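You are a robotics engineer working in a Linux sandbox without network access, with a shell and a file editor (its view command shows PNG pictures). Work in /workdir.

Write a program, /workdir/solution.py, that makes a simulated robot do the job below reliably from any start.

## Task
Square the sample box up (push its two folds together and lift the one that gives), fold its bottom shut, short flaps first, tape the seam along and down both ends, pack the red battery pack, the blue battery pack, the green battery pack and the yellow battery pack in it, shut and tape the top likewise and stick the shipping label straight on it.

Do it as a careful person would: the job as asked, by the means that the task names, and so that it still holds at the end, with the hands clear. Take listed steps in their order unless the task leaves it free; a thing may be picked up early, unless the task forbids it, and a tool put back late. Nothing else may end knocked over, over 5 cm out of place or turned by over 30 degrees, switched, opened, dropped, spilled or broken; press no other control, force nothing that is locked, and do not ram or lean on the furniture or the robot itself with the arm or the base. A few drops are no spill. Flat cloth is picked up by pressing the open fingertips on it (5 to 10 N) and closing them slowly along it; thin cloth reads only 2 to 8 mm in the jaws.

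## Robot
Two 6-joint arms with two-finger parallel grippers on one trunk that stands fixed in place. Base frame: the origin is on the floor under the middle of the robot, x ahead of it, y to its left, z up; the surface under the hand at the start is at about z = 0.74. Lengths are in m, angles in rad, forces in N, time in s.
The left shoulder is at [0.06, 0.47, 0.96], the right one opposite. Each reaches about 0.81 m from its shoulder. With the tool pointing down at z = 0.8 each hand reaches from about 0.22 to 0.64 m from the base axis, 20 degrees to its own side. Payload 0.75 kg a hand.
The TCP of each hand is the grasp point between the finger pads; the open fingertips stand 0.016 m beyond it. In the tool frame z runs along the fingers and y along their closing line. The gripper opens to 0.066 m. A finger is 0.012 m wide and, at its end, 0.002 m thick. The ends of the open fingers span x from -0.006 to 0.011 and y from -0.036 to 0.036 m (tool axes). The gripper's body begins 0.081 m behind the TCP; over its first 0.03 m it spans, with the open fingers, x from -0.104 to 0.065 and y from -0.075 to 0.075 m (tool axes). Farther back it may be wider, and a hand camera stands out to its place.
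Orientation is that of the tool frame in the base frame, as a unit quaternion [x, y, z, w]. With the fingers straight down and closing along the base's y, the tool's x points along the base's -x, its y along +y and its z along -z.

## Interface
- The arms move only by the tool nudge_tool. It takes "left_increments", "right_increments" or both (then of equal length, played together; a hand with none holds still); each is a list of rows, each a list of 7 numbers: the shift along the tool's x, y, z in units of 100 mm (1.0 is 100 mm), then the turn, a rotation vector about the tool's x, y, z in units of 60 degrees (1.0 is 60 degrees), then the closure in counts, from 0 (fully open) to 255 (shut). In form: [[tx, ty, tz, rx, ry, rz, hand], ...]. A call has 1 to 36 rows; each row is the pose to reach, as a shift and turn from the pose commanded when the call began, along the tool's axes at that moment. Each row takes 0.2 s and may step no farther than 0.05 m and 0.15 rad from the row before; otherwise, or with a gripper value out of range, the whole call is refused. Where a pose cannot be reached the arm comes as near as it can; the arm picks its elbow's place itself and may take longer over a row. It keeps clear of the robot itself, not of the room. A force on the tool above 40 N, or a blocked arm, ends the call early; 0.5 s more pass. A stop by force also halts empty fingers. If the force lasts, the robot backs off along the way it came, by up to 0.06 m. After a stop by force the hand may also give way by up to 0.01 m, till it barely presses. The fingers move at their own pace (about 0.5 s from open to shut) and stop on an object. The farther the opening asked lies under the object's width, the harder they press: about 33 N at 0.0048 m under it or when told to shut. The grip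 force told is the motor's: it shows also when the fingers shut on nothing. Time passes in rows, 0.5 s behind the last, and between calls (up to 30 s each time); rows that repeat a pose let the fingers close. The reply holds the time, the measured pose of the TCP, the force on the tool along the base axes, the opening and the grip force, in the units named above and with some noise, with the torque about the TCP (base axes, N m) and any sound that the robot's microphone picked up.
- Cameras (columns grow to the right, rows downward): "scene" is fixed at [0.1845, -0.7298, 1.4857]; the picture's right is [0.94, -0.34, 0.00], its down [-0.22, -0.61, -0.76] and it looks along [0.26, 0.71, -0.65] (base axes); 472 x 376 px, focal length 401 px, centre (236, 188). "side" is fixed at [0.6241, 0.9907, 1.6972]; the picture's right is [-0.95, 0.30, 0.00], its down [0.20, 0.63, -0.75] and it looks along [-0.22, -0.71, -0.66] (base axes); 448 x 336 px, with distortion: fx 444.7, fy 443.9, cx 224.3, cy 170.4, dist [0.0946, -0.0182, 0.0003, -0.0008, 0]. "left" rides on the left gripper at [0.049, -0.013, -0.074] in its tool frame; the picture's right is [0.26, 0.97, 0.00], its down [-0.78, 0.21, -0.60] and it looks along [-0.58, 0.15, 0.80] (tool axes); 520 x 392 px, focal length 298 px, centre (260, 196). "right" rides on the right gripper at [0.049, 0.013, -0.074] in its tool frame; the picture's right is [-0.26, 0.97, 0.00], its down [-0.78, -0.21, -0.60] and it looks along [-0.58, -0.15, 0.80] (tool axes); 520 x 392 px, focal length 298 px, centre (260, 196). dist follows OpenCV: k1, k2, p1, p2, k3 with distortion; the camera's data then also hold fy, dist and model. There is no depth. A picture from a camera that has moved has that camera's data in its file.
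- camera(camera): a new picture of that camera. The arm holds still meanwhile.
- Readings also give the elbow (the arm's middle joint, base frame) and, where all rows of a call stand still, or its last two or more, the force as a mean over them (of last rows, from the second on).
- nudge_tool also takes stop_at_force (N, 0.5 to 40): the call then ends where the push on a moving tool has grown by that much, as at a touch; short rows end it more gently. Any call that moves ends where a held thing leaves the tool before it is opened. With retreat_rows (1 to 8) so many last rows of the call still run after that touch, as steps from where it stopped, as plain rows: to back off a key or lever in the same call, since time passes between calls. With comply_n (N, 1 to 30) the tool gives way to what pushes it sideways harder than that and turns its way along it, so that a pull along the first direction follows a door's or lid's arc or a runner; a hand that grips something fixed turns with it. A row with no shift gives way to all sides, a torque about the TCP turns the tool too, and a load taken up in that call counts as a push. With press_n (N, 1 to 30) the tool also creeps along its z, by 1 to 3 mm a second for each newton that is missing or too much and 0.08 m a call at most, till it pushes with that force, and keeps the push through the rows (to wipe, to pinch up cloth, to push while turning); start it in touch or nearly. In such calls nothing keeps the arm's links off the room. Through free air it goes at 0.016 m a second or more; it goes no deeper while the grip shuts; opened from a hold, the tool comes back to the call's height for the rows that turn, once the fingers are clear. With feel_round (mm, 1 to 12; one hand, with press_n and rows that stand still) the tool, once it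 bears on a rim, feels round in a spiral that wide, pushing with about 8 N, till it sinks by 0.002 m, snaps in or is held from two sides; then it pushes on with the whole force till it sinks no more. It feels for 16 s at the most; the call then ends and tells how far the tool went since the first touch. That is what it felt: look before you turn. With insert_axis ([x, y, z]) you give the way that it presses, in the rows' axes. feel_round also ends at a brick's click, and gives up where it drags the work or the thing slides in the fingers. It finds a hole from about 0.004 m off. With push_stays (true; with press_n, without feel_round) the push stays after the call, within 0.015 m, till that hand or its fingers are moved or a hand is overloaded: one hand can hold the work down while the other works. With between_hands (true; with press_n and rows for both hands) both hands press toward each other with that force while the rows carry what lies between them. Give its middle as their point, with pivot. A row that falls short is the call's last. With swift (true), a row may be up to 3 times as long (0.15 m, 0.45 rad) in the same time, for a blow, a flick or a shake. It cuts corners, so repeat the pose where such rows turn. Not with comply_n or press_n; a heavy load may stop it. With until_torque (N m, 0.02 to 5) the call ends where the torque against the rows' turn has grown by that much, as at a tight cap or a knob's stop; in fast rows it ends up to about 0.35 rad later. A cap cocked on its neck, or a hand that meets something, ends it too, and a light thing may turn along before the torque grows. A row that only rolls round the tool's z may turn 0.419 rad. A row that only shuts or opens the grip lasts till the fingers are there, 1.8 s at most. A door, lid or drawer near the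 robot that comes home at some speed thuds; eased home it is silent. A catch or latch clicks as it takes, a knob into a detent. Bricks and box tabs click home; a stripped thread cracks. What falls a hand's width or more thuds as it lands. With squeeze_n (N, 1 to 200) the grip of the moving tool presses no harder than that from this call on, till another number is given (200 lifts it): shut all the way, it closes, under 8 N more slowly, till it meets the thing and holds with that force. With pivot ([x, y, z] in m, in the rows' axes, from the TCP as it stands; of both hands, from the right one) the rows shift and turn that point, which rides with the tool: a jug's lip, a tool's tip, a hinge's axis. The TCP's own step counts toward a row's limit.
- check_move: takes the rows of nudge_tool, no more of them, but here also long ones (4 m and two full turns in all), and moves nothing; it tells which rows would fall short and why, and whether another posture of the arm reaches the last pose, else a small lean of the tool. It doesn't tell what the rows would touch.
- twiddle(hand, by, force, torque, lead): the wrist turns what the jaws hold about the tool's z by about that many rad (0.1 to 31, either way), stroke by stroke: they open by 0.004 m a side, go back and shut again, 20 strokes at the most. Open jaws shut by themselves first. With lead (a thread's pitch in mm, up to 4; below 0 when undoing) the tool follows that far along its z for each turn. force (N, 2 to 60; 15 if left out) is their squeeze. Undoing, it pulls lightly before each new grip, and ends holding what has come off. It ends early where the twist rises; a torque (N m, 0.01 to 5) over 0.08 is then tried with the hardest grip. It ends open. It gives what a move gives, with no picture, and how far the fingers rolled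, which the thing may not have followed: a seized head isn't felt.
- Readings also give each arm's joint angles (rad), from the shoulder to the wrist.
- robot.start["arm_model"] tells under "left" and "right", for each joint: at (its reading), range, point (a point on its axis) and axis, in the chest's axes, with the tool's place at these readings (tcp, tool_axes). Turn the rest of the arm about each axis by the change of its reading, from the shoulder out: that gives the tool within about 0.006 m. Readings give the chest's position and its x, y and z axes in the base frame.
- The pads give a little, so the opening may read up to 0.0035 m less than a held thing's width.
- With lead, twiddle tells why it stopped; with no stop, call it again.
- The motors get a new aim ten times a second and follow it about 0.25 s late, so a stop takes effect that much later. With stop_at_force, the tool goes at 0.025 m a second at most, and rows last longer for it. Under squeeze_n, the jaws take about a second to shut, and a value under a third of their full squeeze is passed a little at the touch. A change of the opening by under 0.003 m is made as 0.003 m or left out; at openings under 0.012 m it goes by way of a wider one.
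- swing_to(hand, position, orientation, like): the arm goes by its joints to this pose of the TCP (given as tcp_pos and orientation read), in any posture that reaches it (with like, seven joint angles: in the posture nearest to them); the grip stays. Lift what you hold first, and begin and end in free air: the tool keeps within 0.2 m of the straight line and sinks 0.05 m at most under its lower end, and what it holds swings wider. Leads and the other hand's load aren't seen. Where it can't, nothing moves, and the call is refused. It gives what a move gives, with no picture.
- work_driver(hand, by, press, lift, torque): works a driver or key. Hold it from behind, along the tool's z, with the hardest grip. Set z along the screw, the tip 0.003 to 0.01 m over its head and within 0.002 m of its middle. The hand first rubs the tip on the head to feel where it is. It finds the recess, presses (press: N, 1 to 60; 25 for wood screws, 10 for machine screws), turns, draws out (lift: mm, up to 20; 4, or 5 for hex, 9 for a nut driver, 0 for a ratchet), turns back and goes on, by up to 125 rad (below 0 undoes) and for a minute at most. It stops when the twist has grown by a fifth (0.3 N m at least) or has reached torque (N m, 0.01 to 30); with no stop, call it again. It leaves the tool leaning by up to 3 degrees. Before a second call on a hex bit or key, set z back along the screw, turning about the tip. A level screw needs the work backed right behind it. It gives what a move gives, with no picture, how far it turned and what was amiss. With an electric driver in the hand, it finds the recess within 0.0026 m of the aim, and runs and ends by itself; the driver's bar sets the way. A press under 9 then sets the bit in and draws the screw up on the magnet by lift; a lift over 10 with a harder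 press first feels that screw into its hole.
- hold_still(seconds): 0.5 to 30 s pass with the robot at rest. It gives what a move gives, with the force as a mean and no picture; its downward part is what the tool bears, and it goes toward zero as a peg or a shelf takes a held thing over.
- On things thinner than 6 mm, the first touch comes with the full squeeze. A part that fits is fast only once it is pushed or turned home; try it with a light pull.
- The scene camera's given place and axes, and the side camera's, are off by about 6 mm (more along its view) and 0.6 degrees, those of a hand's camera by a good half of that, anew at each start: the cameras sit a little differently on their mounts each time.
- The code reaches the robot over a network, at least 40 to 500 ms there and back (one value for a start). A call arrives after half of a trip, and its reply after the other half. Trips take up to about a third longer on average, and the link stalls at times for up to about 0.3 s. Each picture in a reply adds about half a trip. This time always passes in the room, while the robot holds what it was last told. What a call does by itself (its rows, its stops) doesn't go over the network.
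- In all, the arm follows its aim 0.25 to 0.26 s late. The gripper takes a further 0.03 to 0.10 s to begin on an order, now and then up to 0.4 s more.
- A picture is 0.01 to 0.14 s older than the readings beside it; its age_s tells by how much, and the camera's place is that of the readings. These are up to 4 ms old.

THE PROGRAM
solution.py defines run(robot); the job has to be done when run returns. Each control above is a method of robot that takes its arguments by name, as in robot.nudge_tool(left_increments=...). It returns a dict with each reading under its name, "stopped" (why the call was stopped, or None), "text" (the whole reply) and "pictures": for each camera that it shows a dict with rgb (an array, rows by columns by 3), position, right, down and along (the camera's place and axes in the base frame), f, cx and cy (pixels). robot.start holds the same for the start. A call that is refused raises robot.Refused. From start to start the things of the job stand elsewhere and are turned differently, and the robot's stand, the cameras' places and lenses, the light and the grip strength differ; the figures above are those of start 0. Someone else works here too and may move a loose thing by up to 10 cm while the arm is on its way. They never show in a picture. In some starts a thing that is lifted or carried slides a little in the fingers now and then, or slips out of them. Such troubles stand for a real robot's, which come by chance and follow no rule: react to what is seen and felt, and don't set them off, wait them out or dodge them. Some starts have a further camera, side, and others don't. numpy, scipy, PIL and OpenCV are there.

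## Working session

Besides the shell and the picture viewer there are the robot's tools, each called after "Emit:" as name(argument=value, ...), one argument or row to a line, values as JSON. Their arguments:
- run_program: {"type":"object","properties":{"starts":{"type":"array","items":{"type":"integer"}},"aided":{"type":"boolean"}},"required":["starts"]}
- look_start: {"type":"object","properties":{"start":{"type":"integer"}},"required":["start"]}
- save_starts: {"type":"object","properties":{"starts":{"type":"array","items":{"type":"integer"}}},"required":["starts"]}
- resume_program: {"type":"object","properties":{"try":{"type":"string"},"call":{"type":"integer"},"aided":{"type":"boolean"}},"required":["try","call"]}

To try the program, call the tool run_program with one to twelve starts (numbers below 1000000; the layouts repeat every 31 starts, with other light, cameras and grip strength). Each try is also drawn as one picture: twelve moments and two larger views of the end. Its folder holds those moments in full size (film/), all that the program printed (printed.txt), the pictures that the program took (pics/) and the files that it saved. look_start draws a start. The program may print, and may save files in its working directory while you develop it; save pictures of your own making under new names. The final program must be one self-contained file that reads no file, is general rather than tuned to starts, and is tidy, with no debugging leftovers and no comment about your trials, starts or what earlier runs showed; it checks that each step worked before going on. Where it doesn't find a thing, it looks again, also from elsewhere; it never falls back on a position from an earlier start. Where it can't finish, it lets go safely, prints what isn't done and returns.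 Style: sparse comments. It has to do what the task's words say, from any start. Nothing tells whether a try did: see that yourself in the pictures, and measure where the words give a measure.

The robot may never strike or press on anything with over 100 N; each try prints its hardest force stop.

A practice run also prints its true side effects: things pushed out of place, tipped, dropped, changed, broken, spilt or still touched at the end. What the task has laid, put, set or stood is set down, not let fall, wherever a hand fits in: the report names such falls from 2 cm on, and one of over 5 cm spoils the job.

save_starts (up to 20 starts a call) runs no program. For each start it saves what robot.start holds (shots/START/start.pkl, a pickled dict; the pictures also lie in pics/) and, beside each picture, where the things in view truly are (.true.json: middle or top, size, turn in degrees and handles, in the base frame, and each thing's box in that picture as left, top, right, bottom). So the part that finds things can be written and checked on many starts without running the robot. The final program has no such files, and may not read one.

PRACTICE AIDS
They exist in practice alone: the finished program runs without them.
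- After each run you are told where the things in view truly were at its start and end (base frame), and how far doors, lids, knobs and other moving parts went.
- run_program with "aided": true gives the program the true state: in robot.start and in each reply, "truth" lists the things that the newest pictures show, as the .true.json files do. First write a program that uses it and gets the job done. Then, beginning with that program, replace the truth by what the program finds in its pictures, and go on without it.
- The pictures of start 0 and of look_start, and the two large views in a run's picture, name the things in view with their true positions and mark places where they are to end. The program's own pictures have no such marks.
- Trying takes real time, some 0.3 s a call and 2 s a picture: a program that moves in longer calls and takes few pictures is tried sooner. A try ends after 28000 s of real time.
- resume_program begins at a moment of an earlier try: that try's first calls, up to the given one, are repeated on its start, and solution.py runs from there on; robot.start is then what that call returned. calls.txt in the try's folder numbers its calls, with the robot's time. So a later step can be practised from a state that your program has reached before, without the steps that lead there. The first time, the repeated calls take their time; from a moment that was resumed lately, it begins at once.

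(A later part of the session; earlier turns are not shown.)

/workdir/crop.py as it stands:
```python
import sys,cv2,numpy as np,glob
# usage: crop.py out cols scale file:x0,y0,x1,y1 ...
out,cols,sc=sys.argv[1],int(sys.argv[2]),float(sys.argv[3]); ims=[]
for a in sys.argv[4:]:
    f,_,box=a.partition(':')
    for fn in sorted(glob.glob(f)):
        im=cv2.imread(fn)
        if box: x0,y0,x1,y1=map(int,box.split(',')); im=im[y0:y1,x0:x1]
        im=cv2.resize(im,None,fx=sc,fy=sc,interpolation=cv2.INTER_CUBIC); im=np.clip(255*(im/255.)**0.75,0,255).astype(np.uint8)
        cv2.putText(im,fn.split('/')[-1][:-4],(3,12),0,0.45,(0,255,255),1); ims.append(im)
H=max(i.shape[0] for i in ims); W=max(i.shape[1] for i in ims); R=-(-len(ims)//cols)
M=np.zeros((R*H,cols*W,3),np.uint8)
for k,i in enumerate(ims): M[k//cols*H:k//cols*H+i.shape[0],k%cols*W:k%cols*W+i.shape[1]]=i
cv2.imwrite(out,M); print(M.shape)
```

```bash
cd /workdir; cat src/dev.py src/box.py src/tape.py
```

```text
import pickle, time, traceback
np.set_printoptions(suppress=True, linewidth=200, precision=4)
LOG = []; STATE = {}
import copy
class Spy:
    def __init__(self, robot):
        self.r = robot; self.start = robot.start; self.Refused = robot.Refused; self.n = 0; self.truth = robot.start.get('truth'); self.rig=None
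    def __getattr__(self, name):
        def call(**k):
            g=self.rig
            if g is not None and name=='camera': STATE[self.n]=copy.deepcopy((g.sent,g.goal,g.trim,g.lean,g.grip,g.push))
            r = getattr(self.r, name)(**k); self.n += 1
            if r.get('truth'): self.truth = r['truth']
            g=self.rig
            LOG.append(dict(n=self.n, call=name, args=k, reply={a:b for a,b in r.items() if a!='text'}, **({} if g is None else dict(q={h:g.q[h].copy() for h in HANDS}, goal={h:g.goal[h].copy() for h in HANDS}, sent={h:g.sent[h].copy() for h in HANDS}))))
            if name!='camera':
                extra=[l for l in r['text'].split('\n') if not l.startswith(('time','left','right','chest','stops so far'))]
                if extra: print('   [%d]'%self.n, ' | '.join(extra)[:300])
            return r
        return call
def thing(spy, name):
    return next((t for t in spy.truth if t['name'] == name), None)
def angles(spy):
    return ' '.join('%s=%.0f' % (''.join(w[0] for w in t['name'].split()[2:]), t['now']) for t in sorted(spy.truth,key=lambda t:t['name']) if 'now' in t)
def brief(spy, name):
    t=thing(spy,name)
    return None if t is None else (t.get('centre',t.get('top')),t.get('yaw'),t.get('tilt'))
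def state(g, tag, hands=HANDS):
    print('[%d] %s' % (g.robot.n, tag), *['%s p=%s e=%s/%.1f F=%s w=%.4f' % (h[0].upper(), g.now[h][:3,3].round(3), ((g.now[h][:3,3]-g.aim(h)[:3,3])*1000).round(1), np.degrees(gap(g.now[h],g.aim(h))[1]), g.force(h), g.width[h]) for h in hands])
def snap(g, *cams, tag=''):
    for c in cams:
        r=g.robot.camera(camera=c)
        cv2.imwrite('s%03d_%s_%s.png'%(g.robot.n,tag,c), r['pictures'][c]['rgb'][...,::-1])
    print('[%d] %s'%(g.robot.n,tag), angles(g.robot), 'box',brief(g.robot,'sample box'),'gun',brief(g.robot,'red tape gun'))
def setup(robot, cal):
    spy=Spy(robot); g=Rig(spy); spy.rig=g
    for h,(o,B,E) in pickle.load(open('/workdir/cal_%s.pkl'%cal,'rb')).items():
        g.arm[h].offsets,g.arm[h].mount,g.arm[h].eye=o,B,E
    g.take(robot.start)
    return g
def mark(g,name):
    pickle.dump((g.sent,g.goal,g.trim,g.lean,g.grip,g.push),open('mark_%s.pkl'%name,'wb')); print('MARK',name,g.robot.n)
def restore(g,path,n):
    g.sent,g.goal,g.trim,g.lean,g.grip,g.push=pickle.load(open('/workdir/runs/'+path,'rb')); g.robot.n=n
def run(robot):
    try: main(robot)
    except Exception: traceback.print_exc()
    finally: pickle.dump(LOG, open('log.pkl', 'wb')); pickle.dump(STATE, open('state.pkl', 'wb'))
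def tip(p, z, y, at=(0,0,0.016)):
    R=frame(z,y); return pose(np.array(p)-R@np.array(at),R)
def home(g):
    for h,p in (('left',[0.3,0.35,1.05]),('right',[0.3,-0.40,1.05])):
        g.swing(h,g.arm[h].reach(pose(p,frame(-Z,Y)),np.array([0,0,1.5,0,1.5,0])))
def tilt(d,deg): return unit(d)*np.sin(rad(deg))-Z*np.cos(rad(deg))
def viewpose(g,h,eye,at,down):
    return pose(eye,frame(np.array(at,float)-eye,down))@inv(g.arm[h].eye)
def touch(g,h,d=0.02,limit=3.0):
    T=g.aim(h); f0=g.force(h)[2]
    for k in range(1,int(d/0.002)+1):
        g.follow({h:pose(T[:3,3]-Z*0.002*k,T[:3,:3])})
        if g.force(h)[2]-f0>limit: break
    state(g,'touched',[h])
def things(g,name): return [t for t in g.robot.truth if t['name']==name]
def dirof(deg): return np.array([np.cos(rad(deg)),np.sin(rad(deg)),0])
def natural(d): return d if d[1]>0 else -d
def boxpose(g):
    t=thing(g.robot,'sample box inside'); a=rad(t['yaw']); s=np.array([np.cos(a),np.sin(a),0]); u=np.cross(Z,s)
    c=np.array(t['top'])+0.04*u; c[2]=TABLE
    return c,s,u
def best(g,h,Ts):
    arm=g.arm[h]; c=[]
    for T in Ts:
        for q in arm.solutions(inv(arm.mount)@T):
            q=q-arm.offsets
            if arm.margin(q)>0.05: c.append((np.abs(q-g.goal[h])@[1,1,1,1.5,1,0.5]-2*min(arm.margin(q),0.5)+1.5*abs(q[3]),q))
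    if not c: raise Trouble('no posture %s %s'%(h,Ts[0][:3,3]))
    return min(c,key=lambda e:e[0])[1]
FLIP=pose([0,0,0],turn(Z,np.pi))
def up(T,d): return pose(T[:3,3]+Z*d,T[:3,:3])
def shift(T,v): return pose(T[:3,3]+v,T[:3,:3])
def resume(robot,run,n,cal=0):
    g=setup(robot,cal); L=pickle.load(open('/workdir/runs/%s/state.pkl'%run,'rb'))
    k=max(i for i in L if i<=n); g.sent,g.goal,g.trim,g.lean,g.grip,g.push=L[k]; g.robot.n=n
    return g
def boxframe(g):
    """x along the long wall from the left fold, y from the front wall to the back wall, z toward the top."""
    T={t['name'][11:]:t for t in g.robot.truth if t['name'].startswith('sample box ')}
    P=[];Q=[]
    loc={'left wall':(-.1118,0,0),'right wall':(.1118,0,0),'back wall':(0,.0768,0)}
    for k,v in loc.items():
        if k in T: P.append(v); Q.append(T[k]['centre'])
    t=thing(g.robot,'sample box')
    if t: P.append((0,-.0768,0)); Q.append(t['centre'])
    for e,sg in (('top',1),('bottom',-1)):
        for k,v in (('left',(-.1118,0,.0418)),('right',(.1118,0,.0418)),('front',(0,-.0768,.0455)),('back',(0,.0768,.0455))):
            if k+' '+e+' flap' in T: P.append(np.array(v)*[1,1,sg]); Q.append(T[k+' '+e+' flap']['pivot'])
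    P=np.array(P)*[1,1,-1]; Q=np.array(Q)
    R=Rot.align_vectors(Q-Q.mean(0),P-P.mean(0))[0].as_matrix(); p=Q.mean(0)-R@P.mean(0)
    res=np.abs(P@R.T+p-Q).max()
    print('box',p.round(4),'x',R[:,0].round(2),'bottom',R[:,2].round(2),'res %.4f n=%d'%(res,len(P)))
    return pose(p,R)
def tumble(g,B,n,half,goal,lift,alpha=40,squeeze=7):
    """n: the level direction from the box to the left hand. The box tips away from the robot."""
    u=np.cross(n,Z); d=unit(u-Z); c=B[:3,3]
    G={h:tip(c+k*n*half,-k*n*np.cos(rad(alpha))+d*np.sin(rad(alpha)),-k*np.cross(d,n),(0.003,0,0.016)) for h,k in zip(HANDS,(1,-1))}
    K=dict(zip(HANDS,(1,-1)))
    Q={h:best(g,h,[shift(G[h],K[h]*n*0.04+Z*0.1),shift(G[h],K[h]*n*0.04+Z*0.1)@FLIP]) for h in HANDS}
    g.sweep(Q,{h:0 for h in HANDS}); print(Q)
    for h in HANDS:
        R=g.aim(h)[:3,:3]; side=np.sign(R[:,0]@-n*K[h]); print(h,'camera inward' if side>0 else 'mount inward')
        G[h]=tip(c+K[h]*n*half,R[:,2],R[:,1],(0.009 if side>0 else -0.003,0,0.016))
    g.follow({h:shift(G[h],K[h]*n*0.012) for h in HANDS}); g.settle(*HANDS,near=0.002)
    g.follow({h:[G[h],(G[h],-K[h]*n*squeeze)] for h in HANDS},step=0.005); state(g,'squeezed')
    def at(p,a): 
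        M=pose(p,turn(n,a))@pose(-c)
        return {h:(M@G[h],-K[h]*n*squeeze) for h in HANDS}
    hi=np.r_[c[:2],lift]; hi2=np.r_[goal[:2],lift]
    S=[at(hi,0)]+[at(hi+(hi2-hi)*t,t*np.pi/2) for t in np.arange(1,7)/6]+[at(goal+Z*0.012,np.pi/2)]
    g.follow({h:[s[h] for s in S] for h in HANDS},step=0.012,swing=0.07); g.settle(*HANDS,tries=1); state(g,'turned'); snap(g,'side',tag='turned')
    E=at(goal,np.pi/2); g.follow(E,step=0.004); state(g,'down')
    g.follow({h:[E[h][0],shift(E[h][0],K[h]*n*0.015),shift(E[h][0],K[h]*n*0.05+Z*0.1)] for h in HANDS},step=0.012)
def level(B):
    a=B[:3,0]*[1,1,0]
    return unit(a)
def fold_short(g,B,rim,amax=150,hold=0,start=0):
    a=level(B); a=a if a[1]<0 else -a; top=np.r_[B[:2,3],rim-0.0037]
    def P(k,ang):
        r=np.interp(ang,[60,130],[0.055,0.042]); t=np.interp(ang,[95,145],[20,4])
        e=k*a; n=e*np.cos(rad(ang))+Z*np.sin(rad(ang)); p=top+e*0.1118+(Z*np.cos(rad(ang))-e*np.sin(rad(ang)))*r+n*0.003
        return tip(p,tilt(-e,t),-a,(0.003,0,0.016)), -n*0.16/r
    K={'left':-1,'right':1}
    g.sweep({h:shift(P(K[h],start)[0],K[h]*a*0.03+Z*0.06) for h in HANDS},{h:255 for h in HANDS})
    g.follow({h:shift(P(K[h],start)[0],K[h]*a*0.01) for h in HANDS}); g.settle(*HANDS,near=0.002)
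    g.follow({h:[P(K[h],x) for x in np.linspace(start+5,amax,14)] for h in HANDS},step=0.008,rest=2); state(g,'short'); print(angles(g.robot))
    if hold: g.take(g.robot.hold_still(seconds=hold)); print(angles(g.robot))
    g.follow({h:[P(K[h],125)[0],P(K[h],100)[0],up(P(K[h],90)[0],0.13)] for h in HANDS},step=0.01)
def yaw(g,h,B,rim,goal,ang):
    b=np.cross(Z,level(B)); b=b if b[0]>0 else -b
    p=np.r_[B[:2,3],rim+0.05]-b*0.0768
    T=tip(p,-Z,b); g.sweep({h:best(g,h,[up(T,0.07)])},{h:110}); g.follow({h:up(T,0.04)}); g.settle(h); g.follow({h:T},step=0.01); g.jaws(h,255); state(g,'pinch',[h])
    c=np.r_[B[:2,3],0]
    S=[pose(c+(np.r_[goal,0]-c)*t+Z*0.002,turn(Z,ang*t))@pose(-c)@T for t in np.linspace(0,1,9)]
    g.follow({h:S},step=0.008,swing=0.06); g.settle(h,tries=1); state(g,'yawed',[h]); g.jaws(h,110); g.follow({h:up(S[-1],0.08)})
def flap_point(top,b,k,ang,r):
    """b: level direction to the left flap; k=1 left, -1 right."""
    e=k*b; n=e*np.cos(rad(ang))+Z*np.sin(rad(ang))
    return top+e*0.0768+(Z*np.cos(rad(ang))-e*np.sin(rad(ang)))*r+n*0.002,-n
def fold_long(g,B,rim):
    a=level(B); a=a if a[0]>0 else -a; b=np.cross(Z,a); top=np.r_[B[:2,3],rim]
    def P(k,ang):
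        p,n=flap_point(top,b,k,ang,0.055); return tip(p,tilt(-k*b,30),b,(0.003,0,0.016)),n*4.5*min(1,ang/50+0.2)
    K={'left':1,'right':-1}
    g.sweep({h:shift(P(K[h],0)[0],K[h]*b*0.03+Z*0.06) for h in HANDS},{h:255 for h in HANDS})
    g.follow({h:shift(P(K[h],0)[0],K[h]*b*0.01) for h in HANDS}); g.settle(*HANDS,near=0.002)
    for x in (15,30,45,60):
        g.follow({h:[P(K[h],x-7),P(K[h],x)] for h in HANDS},step=0.008); state(g,'long'); print(angles(g.robot))
    return P,K
def straddle(top,a,d,z,t=40):
    b=np.cross(Z,a)
    return tip(top+a*d+Z*z,tilt(a,t),b,(-0.003,0,0.016))
def gunpose(g):
    t=thing(g.robot,'red tape gun') or dict(centre=[0.44,-0.45],yaw=6); return pose(np.r_[t['centre'][:2],TABLE],turn(Z,rad(t['yaw'])))
def gunerr(g,G):
    t=thing(g.robot,'red tape gun')
    if t is None: print('gun unseen'); return
    c=apply(inv(G),t['centre'])-[0,0,0.029]; hd=apply(inv(G),t['handles'][0])-[-0.094,-0.0175,0.029]
    print('  gun err centre',(c*1000).round(),'handle',(hd*1000).round(),'in-plane %.1f out %.1f'%(np.degrees((c-hd)[1]/0.094),np.degrees((c-hd)[2]/0.094)),'tq',g.last.get('right_wrist_torque'),'w',g.width['right'])
ROLLER=np.array([0.1425,-0.0505,0.029])
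def inhand(g,H):
    t=thing(g.robot,'red tape gun'); Ti=inv(g.now['right'])
    Q=apply(Ti,[t['centre'],t['handles'][0]]); P=apply(H,[[0,0,0.029],[-0.094,-0.0175,0.029]])
    dp,dq=P[0]-P[1],Q[0]-Q[1]; ang=np.arctan2(dq[0],dq[2])-np.arctan2(dp[0],dp[2]); R=turn(Y,wrap(ang))
    M=pose((Q.mean(0)-R@P.mean(0))*[1,0,1],R); print('  inhand turn %.1f shift'%np.degrees(wrap(ang)),((Q-P)*1000).round().tolist())
    return M@H
def gunat(top,a,d,z,psi):
    b=np.cross(Z,a); R=turn(b,rad(psi))@np.column_stack([a,Z,-b])
    return pose(top+a*d+Z*z-R@ROLLER,R)
def tapeinfo(g): print('  ',[ {k:v for k,v in t.items()} for t in g.robot.truth if 'tape' in t['name'] and 'gun' not in t['name'] and 'spare' not in t['name']])
def look(g,h,eye,at,tag,downs=None):
    eye=np.array(eye,float); d=unit(np.array(at)-eye); Ts=[]
    for r in (0,30,-30,60,-60,90,-90,180):
        right=turn(d,rad(r))@unit(np.cross(d,Z)); Ts.append(pose(eye,np.column_stack([right,np.cross(d,right),d]))@inv(g.arm[h].eye))
    g.sweep({h:best(g,h,Ts)},{h:0}); snap(g,h,tag=tag)
def gunsetup(g,run):
    H,top,a=pickle.load(open('/workdir/runs/%s_start0/tape.pkl'%run,'rb')); arm=g.arm['right']
    arm.centre=apply(H,[0.02,0,0.025]); arm.load=4.0; arm.point=apply(H,ROLLER); return H,top,a
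def takegun(g,t=28,x=-0.030,z=0.005):
    h='right'; arm=g.arm[h]; back=pose([0,0,-0.06])
    for k in range(3):
        G=gunpose(g); L=tip([x,-0.017,z],tilt(X,t),Y,(0.003,0,0.016)); T=G@L; H=inv(L)
        if k==0: g.sweep({h:best(g,h,[up(T@back,0.08)])},{h:60})
        g.follow({h:T@back}); g.settle(h); g.follow({h:T},step=0.01); g.settle(h); g.jaws(h,255); state(g,'gun',[h])
        arm.centre=apply(H,[0.02,0,0.025]); arm.load=4.0
        g.follow({h:up(T,0.05)},step=0.008,rest=3); snap(g,'right',tag='lifted'); H2=inhand(g,H)
        if gap(H,H2)[0]<0.009: break
        g.follow({h:G@inv(H2)},step=0.008); arm.load=0; g.jaws(h,60); g.follow({h:g.aim(h)@back}); snap(g,'right',tag='put')
    arm.point=apply(H2,ROLLER); return H2,T
def beside(top,a,d,z,y=0.056,t=40):
    b=np.cross(Z,a)
    return tip(top+a*d+b*y+Z*z,tilt(-b,t),-a,(0.003,0,0.016))
def tapepass(g,H,top,a,F=6,end=0.058):
    h='right'; b=np.cross(Z,a); W=0.1136; r=0.012
    P=lambda d,z,psi,fa=0,fz=0: (gunat(top,a,d,z,psi)@inv(H),a*fa+Z*fz)
    def rep(tag):
        p=apply(g.now[h]@H,ROLLER)-top; print(' ',g.robot.n,tag,(np.array([p@a,p@b,p[2]])*1000).round(1),g.force(h),g.last['right_wrist_torque'],g.width[h])
    g.follow({h:[P(W+r,-0.04,85),P(W+r,-0.04,85,-F)]},step=0.004,rest=2); rep('press')
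    g.follow({h:P(W+r,-0.008,85,-F,1)},step=0.003); rep('up')
    g.follow({h:[P(W+r,-0.004,85,-2.5)]+[P(W-0.002+(r+0.002)*np.cos(t),-0.002+(r+0.002)*np.sin(t),85,-fa,-fz) for t,fa,fz in ((0.3,2,1),(0.7,2,3),(1.1,1.5,5),(1.57,1,F))]},step=0.003); rep('over')
    g.follow({h:P(0.055,r,85,-1,-F)},step=0.005); rep('top')
    S=g.aim('left'); g.follow({'left':[up(S,0.005),shift(S,Z*0.04-a*0.02)]},step=0.01)
    g.sweep({'left':best(g,'left',[beside(top,a,-0.01,0.04,0.09),beside(top,a,-0.01,0.04,0.09)@FLIP])})
    R=g.aim('left')[:3,:3]; Lp=lambda z: tip(top+b*0.056+Z*z,R[:,2],R[:,1],(0.003,0,0.016))
    g.follow({'left':Lp(0.02)}); g.settle('left',tries=1,near=0.002); g.follow({'left':[Lp(0.002),(Lp(0.002),-12*Z)]},step=0.006); state(g,'beside',['left']); snap(g,'side',tag='beside')
    g.follow({h:P(-0.03,r,60,-1,-F)},step=0.006); rep('top')
    g.follow({h:P(-0.106,r,38,-1,-F)},step=0.006); rep('top')
    g.follow({h:[P(-W+0.002-(r+0.002)*np.cos(t),-0.002+(r+0.002)*np.sin(t),35,fa,-fz) for t,fa,fz in ((1.57,0,F),(1.1,1,5),(0.7,2,3),(0.3,2,2))]+[P(-W-r,-0.007,35,3,-1),P(-W-r,-0.009,35,F,-1)]},step=0.003); rep('over')
    g.follow({h:P(-W-r,-end,32,F,-1)},step=0.004); rep('down'); snap(g,'side','scene',tag='down')
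    return P,rep
def straddle(top,a,d,z,t=40,dg=40):
    b=np.cross(Z,a); e=a*np.cos(rad(dg))-b*np.sin(rad(dg))
    return tip(top+a*d+Z*z,tilt(e,t),np.cross(Z,e),(-0.003,0,0.016))
def tapepass(g,H,top,a,F=6,end=0.055):
    h='right'; b=np.cross(Z,a); W=0.1136; r=0.012
    P=lambda d,z,psi,fa=0,fz=0: (gunat(top,a,d,z,psi)@inv(H),a*fa+Z*fz)
    def rep(tag):
        p=apply(g.now[h]@H,ROLLER)-top; p=np.array([p@a,p@b,p[2]]); print(' ',g.robot.n,tag,(p*1000).round(1),g.force(h),g.last['right_wrist_torque'],g.width[h]); return p
    g.follow({h:P(W+r+0.008,-0.042,82)}); g.settle(h)
    g.follow({h:[P(W+r,-0.042,82),P(W+r,-0.042,82,-F)]},step=0.004,rest=2); rep('press'); g.steer(h,a)
    g.follow({h:P(W+r,-0.024,82,-F,1)},step=0.003); rep('up'); g.steer(h,a)
    g.follow({h:P(W+r,-0.008,82,-F,1)},step=0.003); rep('up'); g.steer(h,a)
    g.follow({h:[P(W+r,-0.006,82),P(W+r,r+0.002,82)]},step=0.004); g.settle(h,tries=2,near=0.002); rep('free')
    g.follow({h:P(W-0.005,r+0.003,82)},step=0.004); g.settle(h,tries=2,near=0.002); rep('free')
    g.follow({h:[P(W-0.005,r,82),P(W-0.005,r,82,0,-F)]},step=0.004,rest=1); rep('over'); g.steer(h,Z)
    for d in (0.085,0.055):
        g.follow({h:P(d,r,82,-1,-F)},step=0.005); rep('top'); g.steer(h,Z)
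    S=g.aim('left'); g.follow({'left':[up(S,0.005),shift(S,Z*0.04-a*0.02)]},step=0.01)
    g.sweep({'left':best(g,'left',[beside(top,a,-0.01,0.04,0.09),beside(top,a,-0.01,0.04,0.09)@FLIP])})
    R=g.aim('left')[:3,:3]; Lp=lambda z: tip(top+b*0.056+Z*z,R[:,2],R[:,1],(0.003,0,0.016))
    g.follow({'left':Lp(0.02)}); g.settle('left',tries=1,near=0.002); g.follow({'left':[Lp(0.002),(Lp(0.002),-12*Z)]},step=0.006); state(g,'beside',['left']); snap(g,'side',tag='beside')
    for d,psi in ((0.01,70),(-0.035,57),(-0.075,46),(-0.108,40)):
        g.follow({h:P(d,r,psi,-1,-F)},step=0.006); rep('top'); g.steer(h,Z)
    g.follow({h:[P(-0.110,r,40),P(-W-r-0.003,r,40),P(-W-r-0.003,-0.008,40)]},step=0.004); g.settle(h,near=0.002); rep('free')
    g.follow({h:[P(-W-r,-0.008,40),P(-W-r,-0.008,40,F)]},step=0.004,rest=1); rep('press'); g.steer(h,a)
    for z in (-0.03,-end):
        g.follow({h:P(-W-r,z,40,F,-1)},step=0.004); rep('down'); g.steer(h,a)
    snap(g,'side','scene',tag='down')
    return P,rep
def shut_long(g,top,a,start=0):
    b=np.cross(Z,a); K={'left':1,'right':-1}
    def P(h,ang,F=None):
        p,n=flap_point(top+0.01*a,b,K[h],ang,0.055); return tip(p,tilt(-K[h]*b,30),b,(0.003,0,0.016)),n*(5*np.clip(ang/50+0.2,0,1) if F is None else F)
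    g.sweep({h:best(g,h,[shift(P(h,start)[0],K[h]*b*0.03+Z*0.05)]) for h in HANDS},{h:255 for h in HANDS})
    g.follow({h:shift(P(h,start)[0],K[h]*b*0.01) for h in HANDS}); g.settle(*HANDS,near=0.002)
    g.follow({h:[P(h,x) for x in np.linspace(start,80,9)]+[P(h,90),P(h,90,12)] for h in HANDS},step=0.008,rest=1); state(g,'long'); print(angles(g.robot))
    g.follow({'left':[P('left',x)[0] for x in (85,65,45)]+[shift(P('left',45)[0],Z*0.03+b*0.02)]},step=0.012); snap(g,'side',tag='one')
    S=lambda z,y=0: straddle(top+b*y,a,-0.03,z)
    g.sweep({'left':best(g,'left',[S(0.065,0.01)])},{'left':0}); g.settle('left',near=0.002); g.arm['left'].point=np.array([-0.003,0,0.016])
    g.follow({'left':[S(0.045,0.01),(S(0.015,0.004),-6*Z)]},step=0.008); g.steer('left',Z)
    g.follow({'left':[(S(0.002),-10*Z),(S(0.002),-15*Z)]},step=0.006); state(g,'held'); snap(g,'side',tag='held')
    g.follow({'right':[P('right',90)[0],shift(P('right',90)[0],Z*0.06-b*0.06),shift(P('right',90)[0],Z*0.08-b*0.2)]})
```

```bash
cd /workdir; cat src/over.py src/top.py src/tape2.py src/e32.py
```

```text
def tumble2(g,c,n,half,goal,lift,spin=0,squeeze=7,lean=60):
    """c: the point between the fingertips."""
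    u=np.cross(n,Z); d=u*np.sin(rad(lean))-Z*np.cos(rad(lean)); K=dict(zip(HANDS,(1,-1)))
    A={'left':rad(25),'right':rad(40)}; G={h:tip(c+k*n*half,-k*n*np.cos(A[h])+d*np.sin(A[h]),np.cross(d,n),(0.003,0,0.016)) for h,k in K.items()}
    Q={}
    for h in HANDS:
        arm=g.arm[h]; c2=[]
        for q in arm.solutions(inv(arm.mount)@shift(G[h],K[h]*n*0.04+Z*0.1)):
            q=q-arm.offsets; p=q; m=[]
            for t in np.linspace(0,1,10):
                p=arm.reach(pose(np.r_[c[:2],lift],turn(n,t*np.pi/2))@pose(-c)@G[h],p); m.append(arm.margin(p))
            c2.append((min(m),q))
        Q[h]=max(c2,key=lambda e:e[0])[1]; print(h,[e[0] for e in c2])
    g.sweep(Q,{h:0 for h in HANDS}); print(Q)
    for h in HANDS:
        R=g.aim(h)[:3,:3]; side=np.sign(R[:,0]@-n*K[h]); print(h,'camera inward' if side>0 else 'mount inward')
        g.arm[h].point=np.array([0.009 if side>0 else -0.003,0,0.016]); G[h]=tip(c+K[h]*n*half,R[:,2],R[:,1],g.arm[h].point)
    g.follow({h:shift(G[h],K[h]*n*0.012) for h in HANDS}); g.settle(*HANDS,near=0.002)
    g.follow({h:[G[h],(G[h],-K[h]*n*squeeze)] for h in HANDS},step=0.005); state(g,'squeezed')
    def at(p,a): 
        M=pose(p,turn(Z,spin*a/(np.pi/2))@turn(n,a))@pose(-c)
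        return {h:(M@G[h],-K[h]*M[:3,:3]@n*squeeze) for h in HANDS}
    hi=np.r_[c[:2],lift]; hi2=np.r_[goal[:2],lift]
    S=[at(hi,0)]+[at(hi+(hi2-hi)*t,t*np.pi/2) for t in np.arange(1,7)/6]+[at(goal+Z*0.012,np.pi/2)]
    g.follow({h:[s[h] for s in S] for h in HANDS},step=0.012,swing=0.07)
    for h in HANDS: g.steer(h,n)
    state(g,'turned'); snap(g,'side',tag='turned')
    E=at(goal,np.pi/2); g.follow(E,step=0.004); state(g,'down')
    g.follow({h:[E[h][0],shift(E[h][0],K[h]*n*0.015),shift(E[h][0],K[h]*n*0.05+Z*0.1)] for h in HANDS},step=0.012)
    for h in HANDS: g.arm[h].point=0.016*Z
def spread(g,top,a,far=-75):
    b=np.cross(Z,a); K={'left':1,'right':-1}
    def P(h,ang):
        p,n=flap_point(top,b,K[h],ang,0.055); return tip(p+n*0.006,tilt(-K[h]*b,np.interp(ang,[-60,0],[35,20])),b,(0.003,0,0.016)),-n*4*np.clip(-ang/50,0,1)
    g.sweep({h:best(g,h,[shift(P(h,0)[0],-K[h]*b*0.012+Z*0.05)]) for h in HANDS},{h:255 for h in HANDS}); g.settle(*HANDS,near=0.002)
    g.follow({h:[shift(P(h,0)[0],-K[h]*b*0.012)]+[P(h,x) for x in np.linspace(0,far,9)] for h in HANDS},step=0.008,rest=1); state(g,'spread'); print(angles(g.robot))
    g.follow({h:[P(h,far*0.7)[0],P(h,far*0.45)[0],up(P(h,far*0.3)[0],0.07)] for h in HANDS},step=0.012)
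def pack(g,h,p,yaw,c,a,k):
    R=None; A=tip(np.r_[p[:2],p[2]-0.005],-Z,dirof(yaw+90)); D=tip(np.r_[c[:2],TABLE+0.0036+0.02*k+0.005],-Z,a)
    arm=g.arm[h]; opts=[]
    for fa in (np.eye(4),FLIP):
        for fb in (np.eye(4),FLIP):
            qa=arm.reach(up(A,0.1)@fa,np.array([0.5,0,1.5,0,1.5,0])); qb=arm.reach(up(D,0.1)@fb,np.array([0.5,0,1.5,0,1.5,0]))
            if (D@fb)[1,0]<0: opts.append((abs(qa[5]-qb[5])+0.3*abs(qa[5]-g.goal[h][5])+5*(min(arm.margin(qa),arm.margin(qb))<0.1),qa,A@fa,D@fb))
    _,qa,A,D=min(opts,key=lambda e:e[0]); b=np.cross(Z,a)
    g.sweep({h:qa},{h:0}); g.follow({h:up(A,0.03)}); g.settle(h); g.follow({h:A},step=0.01); g.jaws(h,255); state(g,'grip',[h]); arm.load=1.8
    g.follow({h:up(A,0.175)}); g.sweep({h:arm.reach(shift(D,b*0.07+Z*(0.935-D[2,3])),g.goal[h])})
    g.follow({h:shift(D,Z*(0.875-D[2,3]))}); g.settle(h); state(g,'over',[h]); snap(g,h,'scene',tag='over%d'%k)
    g.follow({h:up(D,0.008)},step=0.012); g.settle(h); state(g,'near',[h]); g.follow({h:up(D,-0.002)},step=0.004); state(g,'set',[h]); arm.load=0; g.jaws(h,20)
    g.follow({h:[shift(D,Z*(0.875-D[2,3])),shift(D,b*0.07+Z*(0.935-D[2,3]))]}); snap(g,h,tag='in%d'%k)
    print([(t['centre'],t['yaw']) for t in things(g,'battery pack')])
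def fold_short2(g,top,a,amax=150):
    b=np.cross(Z,a); K={'left':1,'right':-1}
    def P(h,ang):
        k=K[h]; r=np.interp(ang,[60,130],[0.055,0.042]); e=k*a; n=e*np.cos(rad(ang))+Z*np.sin(rad(ang))
        p=top+e*0.1118+(Z*np.cos(rad(ang))-e*np.sin(rad(ang)))*r+n*0.003
        if h=='left': z=-Z-b*np.tan(rad(np.interp(ang,[0,60,130],[32,24,14])))+a*np.tan(rad(np.interp(ang,[0,90,130],[8,0,-3])))
        else: z=tilt(-e,np.interp(ang,[95,145],[20,4]))
        return tip(p,z,a,(0.003,0,0.016)), -n*0.16/r
    g.sweep({h:best(g,h,[shift(P(h,0)[0],K[h]*a*0.018+Z*0.03)]) for h in HANDS},{h:255 for h in HANDS}); print(g.goal)
    g.follow({h:shift(P(h,0)[0],K[h]*a*0.014) for h in HANDS}); g.settle(*HANDS,near=0.002)
    g.follow({h:[P(h,x) for x in np.linspace(0,90,7)] for h in HANDS},step=0.008); state(g,'short'); print(angles(g.robot))
    for h in HANDS: g.steer(h,Z)
    g.follow({h:[P(h,x) for x in np.linspace(100,amax,6)] for h in HANDS},step=0.008,rest=2); state(g,'short'); snap(g,'side',tag='short')
    g.follow({h:[P(h,125)[0],P(h,100)[0],shift(P(h,90)[0],Z*0.1+K[h]*b*0.04)] for h in HANDS},step=0.01)
def fold_long2(g,top,a,start=0):
    b=np.cross(Z,a); K={'left':1,'right':-1}
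    def P(h,ang,F=None):
        p,n=flap_point(top,b,K[h],ang,0.055); return tip(p,tilt(-K[h]*b,np.interp(ang,[-45,0,60],[55,35,30])),b,(0.003,0,0.016)),n*(5*np.clip((ang-start)/60+0.1,0,1) if F is None else F)
    out=lambda h: K[h]*b*np.cos(rad(start))+Z*np.sin(rad(start))
    g.sweep({h:best(g,h,[shift(P(h,start)[0],K[h]*b*0.05+Z*0.04)]) for h in HANDS},{h:255 for h in HANDS})
    g.follow({h:[shift(P(h,start)[0],K[h]*b*0.04),shift(P(h,start)[0],out(h)*0.008)] for h in HANDS}); g.settle(*HANDS,near=0.002)
    g.follow({h:[P(h,x) for x in np.linspace(start,80,13)]+[P(h,90),P(h,90,10)] for h in HANDS},step=0.008,rest=1); state(g,'long'); print(angles(g.robot))
    g.follow({h:[P(h,x)[0] for x in (85,65,45)]+[shift(P(h,45)[0],Z*0.06+K[h]*b*0.1)] for h in HANDS},step=0.012)
def gungrip(arm,G):
    c=[]
    for t in (27,23,31,20,34):
        for dy in (0,2,-2,4,-4):
            for ro in (0,2.5,-2.5):
                L=tip([-0.03,-0.017,0.0065],tilt(X,t),-Y,(0.003,0,0.016)); p=apply(L,[0,0,0]); M=pose(p,turn(Z,rad(dy))@turn(X,rad(ro)))@pose(-p)
                for q in arm.solutions(inv(arm.mount)@G@M@L):
                    q=q-arm.offsets
                    if q[3]+q[5]<-2 : c.append((min(arm.margin(q),0.3)+min(abs(q[4]),0.12)-0.008*abs(t-27)-0.015*abs(dy)-0.03*abs(ro),t,dy,ro,q,L))
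    e=max(c,key=lambda e:e[0]); print('grip',e[:5]); return e[4],L if 0 else e[5]
def takegun2(g):
    h='right'; arm=g.arm[h]; G=gunpose(g); q,L=gungrip(arm,G); H=inv(L); back=-g.arm[h].tool(q)[:3,2]
    g.sweep({h:arm.moved(q,back*0.06+Z*0.08)},{h:60}); g.sweep({h:arm.moved(q,back*0.045)}); g.settle(h); state(g,'pre',[h]); print(g.q[h],g.goal[h]); snap(g,h,tag='pre')
    g.sweep({h:q},step=0.008); g.settle(h); g.jaws(h,255); state(g,'gun',[h]); print(g.q[h]); snap(g,h,tag='gripped')
    arm.centre=apply(H,[0.02,0,0.025]); arm.load=4.0
    g.sweep({h:arm.moved(q,Z*0.04)},step=0.008); g.sweep({h:arm.moved(q,Z*0.16)},step=0.015); snap(g,h,'side',tag='lifted'); print(g.q[h],g.goal[h])
    return H,q
def branch(arm,T,sign=-1):
    return next(q-arm.offsets for q in arm.solutions(inv(arm.mount)@T) if q[4]*sign>0)
def tapepass2(g,H,top,a,F=6,FW=5,end=0.045):
    h='right'; b=np.cross(Z,a); W=0.1136; r=0.012
    P=lambda d,z,psi,fa=0,fz=0: (gunat(top,a,d,z,psi)@inv(H),a*fa+Z*fz)
    def rep(tag):
        p=apply(g.now[h]@H,ROLLER)-top; p=np.array([p@a,p@b,p[2]]); print(' ',g.robot.n,tag,(p*1000).round(1),g.force(h),g.width[h],g.q[h][3:].round(2)); return p
    g.follow({h:P(W+r+0.008,0.03,82)}); g.settle(h,near=0.002); g.follow({h:P(W+r+0.007,-0.036,82)},step=0.008); g.settle(h); snap(g,'side',tag='far')
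    g.follow({h:[P(W+r,-0.036,82),P(W+r,-0.036,82,-FW)]},step=0.004,rest=2); rep('press'); g.steer(h,a)
    g.follow({h:P(W+r,-0.022,82,-FW,1)},step=0.003); rep('up'); g.steer(h,a)
    g.follow({h:P(W+r,-0.008,82,-FW,1)},step=0.003); rep('up'); g.steer(h,a)
    g.follow({h:[P(W+r,-0.006,82),P(W+r,r+0.002,82)]},step=0.004); g.settle(h,tries=2,near=0.002); rep('free')
    g.follow({h:P(W-0.005,r+0.003,82)},step=0.004); g.settle(h,tries=2,near=0.002); rep('free')
    g.follow({h:[P(W-0.005,r,82),P(W-0.005,r,82,0,-F)]},step=0.004,rest=1); rep('over'); g.steer(h,Z)
    for d in (0.085,0.055):
        g.follow({h:P(d,r,82,-1,-F)},step=0.005); rep('top'); g.steer(h,Z)
    S=g.aim('left'); g.follow({'left':[up(S,0.005),shift(S,Z*0.04-a*0.02)]},step=0.01)
    g.sweep({'left':best(g,'left',[beside(top,a,-0.01,0.04,0.09),beside(top,a,-0.01,0.04,0.09)@FLIP])})
    R=g.aim('left')[:3,:3]; Lp=lambda z: tip(top+b*0.056+Z*z,R[:,2],R[:,1],(0.003,0,0.016))
    g.follow({'left':Lp(0.02)}); g.settle('left',tries=1,near=0.002); g.follow({'left':[Lp(0.002),(Lp(0.002),-12*Z)]},step=0.006); state(g,'beside',['left']); snap(g,'side',tag='beside')
    for d,psi in ((0.04,55),(0.01,30),(-0.03,30),(-0.07,32),(-0.108,40)):
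        g.follow({h:P(d,r,psi,-1,-F)},step=0.006,swing=0.06); rep('top'); g.steer(h,Z)
    g.follow({h:[P(-0.110,r,41),P(-W-r-0.003,r,41),P(-W-r-0.003,-0.008,41)]},step=0.004); g.settle(h,near=0.002); rep('free')
    g.follow({h:[P(-W-r,-0.008,41),P(-W-r,-0.008,41,FW)]},step=0.004,rest=1); rep('press'); g.steer(h,a)
    for z in (-0.026,-end):
        g.follow({h:P(-W-r,z,41,FW,-1)},step=0.004); rep('down'); g.steer(h,a)
    snap(g,'side','scene',tag='down')
    g.follow({h:[P(-W-r,-end,41),P(-W-r-0.008,-end+0.004,41),P(-W-r-0.012,0.085,41)]},step=0.01); rep('away')
    return P,rep
def main(robot):
    g=resume(robot,'038_start0',544); h='right'; arm=g.arm[h]; H,top,a,q=pickle.load(open('/workdir/runs/038_start0/tape.pkl','rb')); b=np.cross(Z,a)
    arm.centre=apply(H,[0.02,0,0.025]); arm.load=4.0; P=lambda d,z,psi: gunat(top,a,d,z,psi)@inv(H)
    g.follow({'left':[up(g.aim('left'),0.01),shift(g.aim('left'),[0,0.12,0.1])]})
    g.follow({h:[shift(P(-0.03,0.1,30),-b*0.1)]}); g.sweep({h:branch(arm,shift(P(0.14,0.09,55),-b*0.2))})
    q=arm.moved(q,np.array([-0.003,0,0.002]))
    g.sweep({h:arm.moved(q,Z*0.16)}); g.sweep({h:arm.moved(q,Z*0.015)},step=0.015); g.settle(h); g.sweep({h:q},step=0.005); arm.load=0; arm.point=0.016*Z; state(g,'put',[h]); g.jaws(h,60); g.sweep({h:arm.moved(q,np.array([-0.02,0,0.06]))}); g.sweep({h:arm.moved(q,np.array([-0.04,0,0.2]))})
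    look(g,'left',[0.14,0.03,0.96],[0.26,-0.02,0.80],'near'); look(g,'left',[0.36,0.1,1.06],[0.37,-0.01,0.83],'top'); look(g,'left',[0.58,0.13,0.95],[0.48,0,0.80],'far')
    look(g,'left',[0.5,0.2,1.0],[0.6,0.2,0.815],'label');  look(g,'left',[0.42,0.26,0.86],[0.56,0.2,0.815],'label2'); snap(g,'side','scene',tag='end')
```

```bash
cd /workdir; ls runs/038_start0 | head -50; tail -50 runs/038_start0/printed.txt | cut -c1-220; cat src/e31.py; cat src/e10.py
```

```text
calls.txt
film
film.png
log.pkl
pics
printed.txt
s466_a_side.png
s467_a_scene.png
s475_c_side.png
s476_c_scene.png
s479_pre_right.png
s485_gripped_right.png
s488_lifted_right.png
s489_lifted_side.png
s491_up_side.png
s492_up_right.png
s494_show_left.png
s501_held_side.png
s511_far_side.png
s528_beside_side.png
s541_down_side.png
s542_down_scene.png
s544_end_side.png
solution.py
state.pkl
tape.pkl
[-0.047   0.1595  2.5965 -0.5772 -0.1829 -2.7851] [-0.0428  0.1623  2.591  -0.5738 -0.1748 -2.776 ]
[479] pre bbf=90 btf=47 bw=90 ftf=47 ltf=87 lw=90 rtf=87 rw=90 box ([0.377, -0.089, 0.787], -176.0, 90) gun ([0.443, -0.449, 0.769], 6.0, 0)
[484] gun R p=[ 0.409 -0.47   0.761] e=[ 3.6 -0.2  1.1]/0.7 F=[-0.1 -0.6  9. ] w=0.0218
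[-0.0292  0.3553  2.4619 -0.5399 -0.1789 -2.8015]
[485] gripped bbf=90 btf=47 bw=90 ftf=47 ltf=87 lw=90 rtf=87 rw=90 box ([0.377, -0.089, 0.787], -176.0, 90) gun ([0.449, -0.446, 0.769], 7.0, 0)
[489] lifted bbf=90 btf=47 bw=90 ftf=47 ltf=87 lw=90 rtf=87 rw=90 box ([0.377, -0.089, 0.787], -176.0, 90) gun ([0.435, -0.444, 0.937], 8.0, 22)
[-0.0266 -0.2386  2.6487 -0.5897 -0.1687 -2.765 ] [-0.0338 -0.2415  2.6562 -0.5738 -0.1748 -2.776 ]
[492] up bbf=90 btf=47 bw=90 ftf=47 lbf=90 ltf=87 lw=90 rbf=90 rtf=87 rw=90 box ([0.377, -0.089, 0.787], -176.0, 90) gun ([0.487, -0.205, 1.068], 8.0, 92)
[ 0.2684  0.0387  1.8448 -1.8624 -1.0242  0.7431] [ 0.2701  0.0367  1.8419 -1.8658 -1.028   0.7525]
  inhand turn -2.3 shift [[1.0, -1.0, 2.0], [3.0, -0.0, -1.0]]
[494] show btf=47 bw=90 ftf=47 ltf=87 lw=90 rtf=87 rw=90 box ([0.377, -0.089, 0.787], -176.0, 90) gun ([0.487, -0.204, 1.068], 8.0, 92)
[500] held L p=[ 0.344 -0.018  0.854] e=[-0.4 -4.1  8.9]/1.3 F=[ 2.2 -3.9 18.4] w=0.0653
[501] held btf=90 bw=90 ftf=89 ltf=90 lw=90 rtf=90 rw=90 box ([0.377, -0.089, 0.787], -176.0, 90) gun ([0.488, -0.203, 1.069], 8.0, 92)
[511] far btf=90 bw=90 ftf=89 ltf=90 lw=90 rtf=90 rw=90 box ([0.377, -0.089, 0.787], -176.0, 90) gun ([0.535, -0.003, 0.944], 5.0, 90)
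   [512] heard: rip
  512 press [119.6   0.6 -37.2] [ 7.4  2.2 -5.2] 0.0221 [-2.07 -0.94  1.52]
   [513] heard: rip
  513 up [117.3   1.9 -21.3] [ 5.6  0.8 -7.2] 0.0221 [-2.09 -0.95  1.54]
  514 up [116.5   2.7  -8.9] [ 5.5  0.9 -6.4] 0.0221 [-2.1  -0.95  1.56]
  517 free [127.6   1.7  26. ] [-4.5 -3.4 -5.5] 0.0218 [-2.16 -1.01  1.65]
  519 free [107.8   0.3  13.2] [ 4.1  3.6 -5.2] 0.0218 [-2.14 -0.96  1.62]
   [520] heard: rip
  520 over [109.6   0.1   9.9] [ 4.8  3.2 -0.6] 0.0218 [-2.13 -0.95  1.59]
   [521] heard: rip
  521 top [79.6 -0.1 11.1] [ 3.7  3.1 -0.2] 0.0218 [-2.1  -0.91  1.58]
   [522] heard: rip
  522 top [53.  -0.1 11.2] [4.9 3.1 0.9] 0.0218 [-2.06 -0.86  1.51]
[527] beside L p=[0.368 0.056 0.849] e=[ 1.1 -0.3  1.8]/0.5 F=[ 1.2  1.4 14. ] w=0.0658
[528] beside btf=90 bw=90 ftf=90 ltf=90 lw=90 rtf=90 rw=90 box ([0.377, -0.089, 0.787], -176.0, 90) gun ([0.452, -0.005, 0.994], 19.0, 92)
  529 top [35.8 -0.9 10.5] [3.6 2.1 0.5] 0.0218 [-1.42 -0.39  0.52]
   [530] heard: rip, rip
  530 top [12.4 -3.   9.2] [0.5 1.6 1.8] 0.0218 [ 0.04 -0.65 -1.17]
   [531] heard: rip
  531 top [-30.1  -1.5   8.4] [ 1.7  2.3 -0.1] 0.0218 [ 0.2  -0.67 -1.26]
   [532] heard: rip
  532 top [-69.   -1.3   8.9] [0.8 3.6 0.1] 0.0218 [ 0.39 -0.68 -1.36]
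   [533] heard: rip
  533 top [-107.6   -0.8    9.9] [ 1.4 -1.2 -0.8] 0.0218 [ 0.53 -0.52 -1.37]
  537 free [-130.4   -4.9  -17.4] [-0.5  1.1 -6.6] 0.0218 [ 0.55 -0.57 -1.33]
   [538] heard: rip
  538 press [-119.9   -6.6  -13.5] [-5.   2.  -4.6] 0.0223 [ 0.53 -0.57 -1.34]
   [539] heard: rip
  539 down [-117.8    0.3  -18.9] [-4.9  1.  -1.7] 0.0226 [ 0.46 -0.62 -1.26]
   [540] heard: rip, snap, rip
  540 down [-117.6   -0.2  -43.5] [-6.2  0.4 -1.3] 0.0226 [ 0.41 -0.7  -1.2 ]
[542] down btf=90 bw=90 ftf=90 ltf=90 lw=90 rtf=90 rw=90 box ([0.377, -0.089, 0.787], -176.0, 90) gun ([0.181, -0.025, 0.918], 5.0, 92)
   [543] heard: snap
  543 away [-132.9    1.8   85.7] [-0.1  0.6 -5.8] 0.0226 [ 1.13 -0.35 -1.96]
[544] end btf=90 bw=90 ftf=90 ltf=90 lw=90 rtf=90 rw=90 box ([0.377, -0.089, 0.787], -176.0, 90) gun ([0.167, -0.026, 1.049], 6.0, 92)
  inhand turn -0.9 shift [[3.0, 3.0, 1.0], [3.0, -3.0, -1.0]]
def main(robot):
    g=resume(robot,'037_start0',465); snap(g,'side','scene',tag='a'); B=boxframe(g); a=level(B); a=a if a[0]>0 else -a
    fold_long2(g,np.r_[B[:2,3],B[2,3]+0.0455],a,-41); g.sweep({'left':best(g,'left',[tip([0.33,0.25,1.0],-Z,Y)]),'right':best(g,'right',[tip([0.33,-0.55,0.9],-Z,Y)])},{'left':0,'right':0}); snap(g,'side','scene',tag='c'); B=boxframe(g)
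    a=level(B); a=a if a[0]>0 else -a; b=np.cross(Z,a); top=np.r_[B[:2,3],B[2,3]+0.0473]; h='right'; arm=g.arm[h]
    H,q=takegun2(g); P=lambda d,z,psi: gunat(top,a,d,z,psi)@inv(H)
    g.sweep({h:branch(arm,shift(P(0.14,0.09,55),-b*0.2))}); snap(g,'side','right',tag='up'); print(g.q[h],g.goal[h]); H=inhand(g,H)
    look(g,'left',[0.42,0.05,1.05],[0.45,-0.21,0.98],'show')
    S=lambda z: straddle(top,a,-0.015,z,40,0)
    g.sweep({'left':best(g,'left',[S(0.07)])},{'left':0}); g.settle('left',near=0.002); g.arm['left'].point=np.array([-0.003,0,0.016])
    g.follow({'left':[S(0.045),(S(0.015),-6*Z)]},step=0.008); g.steer('left',Z)
    g.follow({'left':[(S(0.0),-10*Z),(S(0.0),-15*Z)]},step=0.006); state(g,'held',['left']); snap(g,'side',tag='held')
    pickle.dump((H,top,a,q),open('tape.pkl','wb')); g.arm[h].point=apply(H,ROLLER)
    g.follow({h:P(0.14,0.07,80)})
    P,rep=tapepass2(g,H,top,a); snap(g,'side',tag='end'); inhand(g,H)
def drag(g,h,p,d0,q,d1):
    y0=natural(d0); y1=natural(d1)
    g.sweep({h:tip(p+Z*0.07,-Z,y0)},{h:0}); g.follow({h:tip(p+Z*0.02,-Z,y0)}); g.settle(h)
    g.follow({h:[tip(p+Z*0.012,-Z,y0),(tip(p+Z*0.012,-Z,y0),-7*Z)]},step=0.005); state(g,'press',[h])
    F=-7*Z+3*unit(q-p)
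    g.follow({h:[(tip(p+Z*0.012,-Z,y0),F),(tip(q+Z*0.012,-Z,y1),F)]},step=0.01); state(g,'drag',[h])
    g.follow({h:[tip(q+Z*0.012,-Z,y1),tip(q+Z*0.1,-Z,y1)]})
def main(robot):
    g=setup(robot,0); g.robot.n=98; home(g); snap(g,'side',tag='ready')
    c,s,u=boxpose(g)
    drag(g,'right',c+s*0.075,s,np.array([0.42,-0.04-0.075,0.74]),-Y)
    g.sweep({'right':tip([0.4,-0.35,0.95],-Z,Y)}); snap(g,'side',tag='dragged')
    c,s,u=boxpose(g); print(c)
    def L(d,z): return tip(c+s*(d-0.11)+Z*z,tilt(s,35),-s,(0.003,-0.001,0.016))
    def fold(th): return c+s*(0.11+0.15*np.cos(rad(th)))+Z*(0.0036+0.15*np.sin(rad(th)))
    def R(p,t=20): return tip(p,tilt(-s,t),-s,(0.003,-0.033,0.016))
    def diag(th): return unit(c-0.11*s+Z*0.0036-fold(th))
    p0=fold(2)-Z*0.0005
    g.sweep({'left':L(-0.005,0.08),'right':R(p0+s*0.01+Z*0.07)},{'left':255,'right':0})
    g.follow({'left':L(-0.005,0.008),'right':R(p0+s*0.01+Z*0.004)},step=0.01); g.settle(*HANDS)
    g.follow({'left':[L(-0.005,0),(L(-0.005,0),-4*Z)],'right':[R(p0+s*0.006)]*2},step=0.004); g.settle('right'); state(g,'down')
    c=c-s*0.004; p0=p0-s*0.004
    g.follow({'left':[(L(-0.001,0),-4*Z),(L(-0.001,0),-4*Z+12*s)],'right':[R(p0),(R(p0),-15*s)]},step=0.004); state(g,'push'); print(angles(g.robot))
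    snap(g,'left','right',tag='poke')
    for th,F in ((6,15),(12,14),(25,8)):
        g.follow({'left':(L(-0.001,0),-4*Z+(F-3)*s),'right':(R(fold(th)),F*diag(th))},step=0.004); state(g,'lift',['right']); print(angles(g.robot),brief(g.robot,'sample box'))
    if thing(g.robot,'sample box left wall')['now']<8: return
    g.follow({'left':[(L(-0.001,0),-4*Z)]*4,'right':[(R(fold(th)),4*diag(th)) for th in (40,55,70,80)]},step=0.01); state(g,'up'); snap(g,'side','scene',tag='80')
    def top(th,lift=0): return tip(fold(th)-s*0.063+Z*(0.0036+lift),tilt(-s,7),-s,(0.003,0.033,0.016))
    g.follow({'right':[(top(82),-2*s),(top(82),-s-5*Z)]},step=0.005); state(g,'top',['right']); snap(g,'right',tag='top')
    g.follow({'left':[L(-0.002,0.002),L(-0.05,0.05),L(-0.13,0.2)]}); snap(g,'side',tag='free')
    for th,F in ((95,5),(110,3),(125,1),(140,0)):
        g.follow({'right':[(top(th-7),-F*Z-s),(top(th),-F*Z)]},step=0.01); state(g,'over',['right']); print(angles(g.robot),brief(g.robot,'sample box'))
    snap(g,'side','scene',tag='140')
    g.follow({'right':[top(125,0.002),top(110,0.005),top(100,0.015),top(100,0.08)]},step=0.008)
    g.sweep({'right':tip([0.4,-0.35,1.0],-Z,Y)}); snap(g,'side','scene',tag='rest')
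```

View /workdir/start0/pics/000_scene.png

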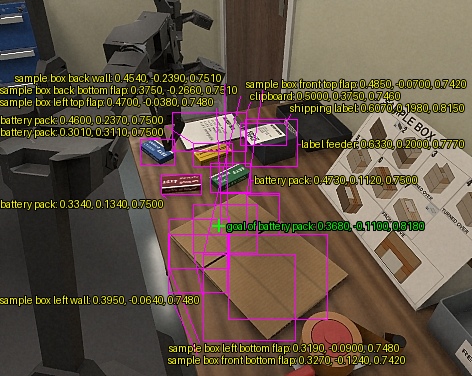

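```bash
cd /workdir; python3 crop.py v/a.png 3 3 "runs/038_start0/s528_beside_side.png:200,70,380,210" "runs/038_start0/s541_down_side.png:200,70,380,210" "runs/038_start0/s544_end_side.png:200,70,380,210"; cat runs/038_start0/calls.txt | tail -50 | cut -c1-100 | head -8; ls runs/038_start0/film
```

```text
(420, 1620, 3)
495 1015.3 s nudge_tool
496 1016.5 s nudge_tool
497 1017.7 s nudge_tool
498 1018.9 s nudge_tool
499 1021.6 s nudge_tool
500 1023.6 s nudge_tool
501 1024.2 s camera
502 1027.7 s nudge_tool
00_911s.png
01_940s.png
02_940s.png
03_942s.png
04_970s.png
05_970s.png
06_1022s.png
07_1022s.png
08_1080s.png
09_1106s.png
10_1106s.png
11_1112s.png
```

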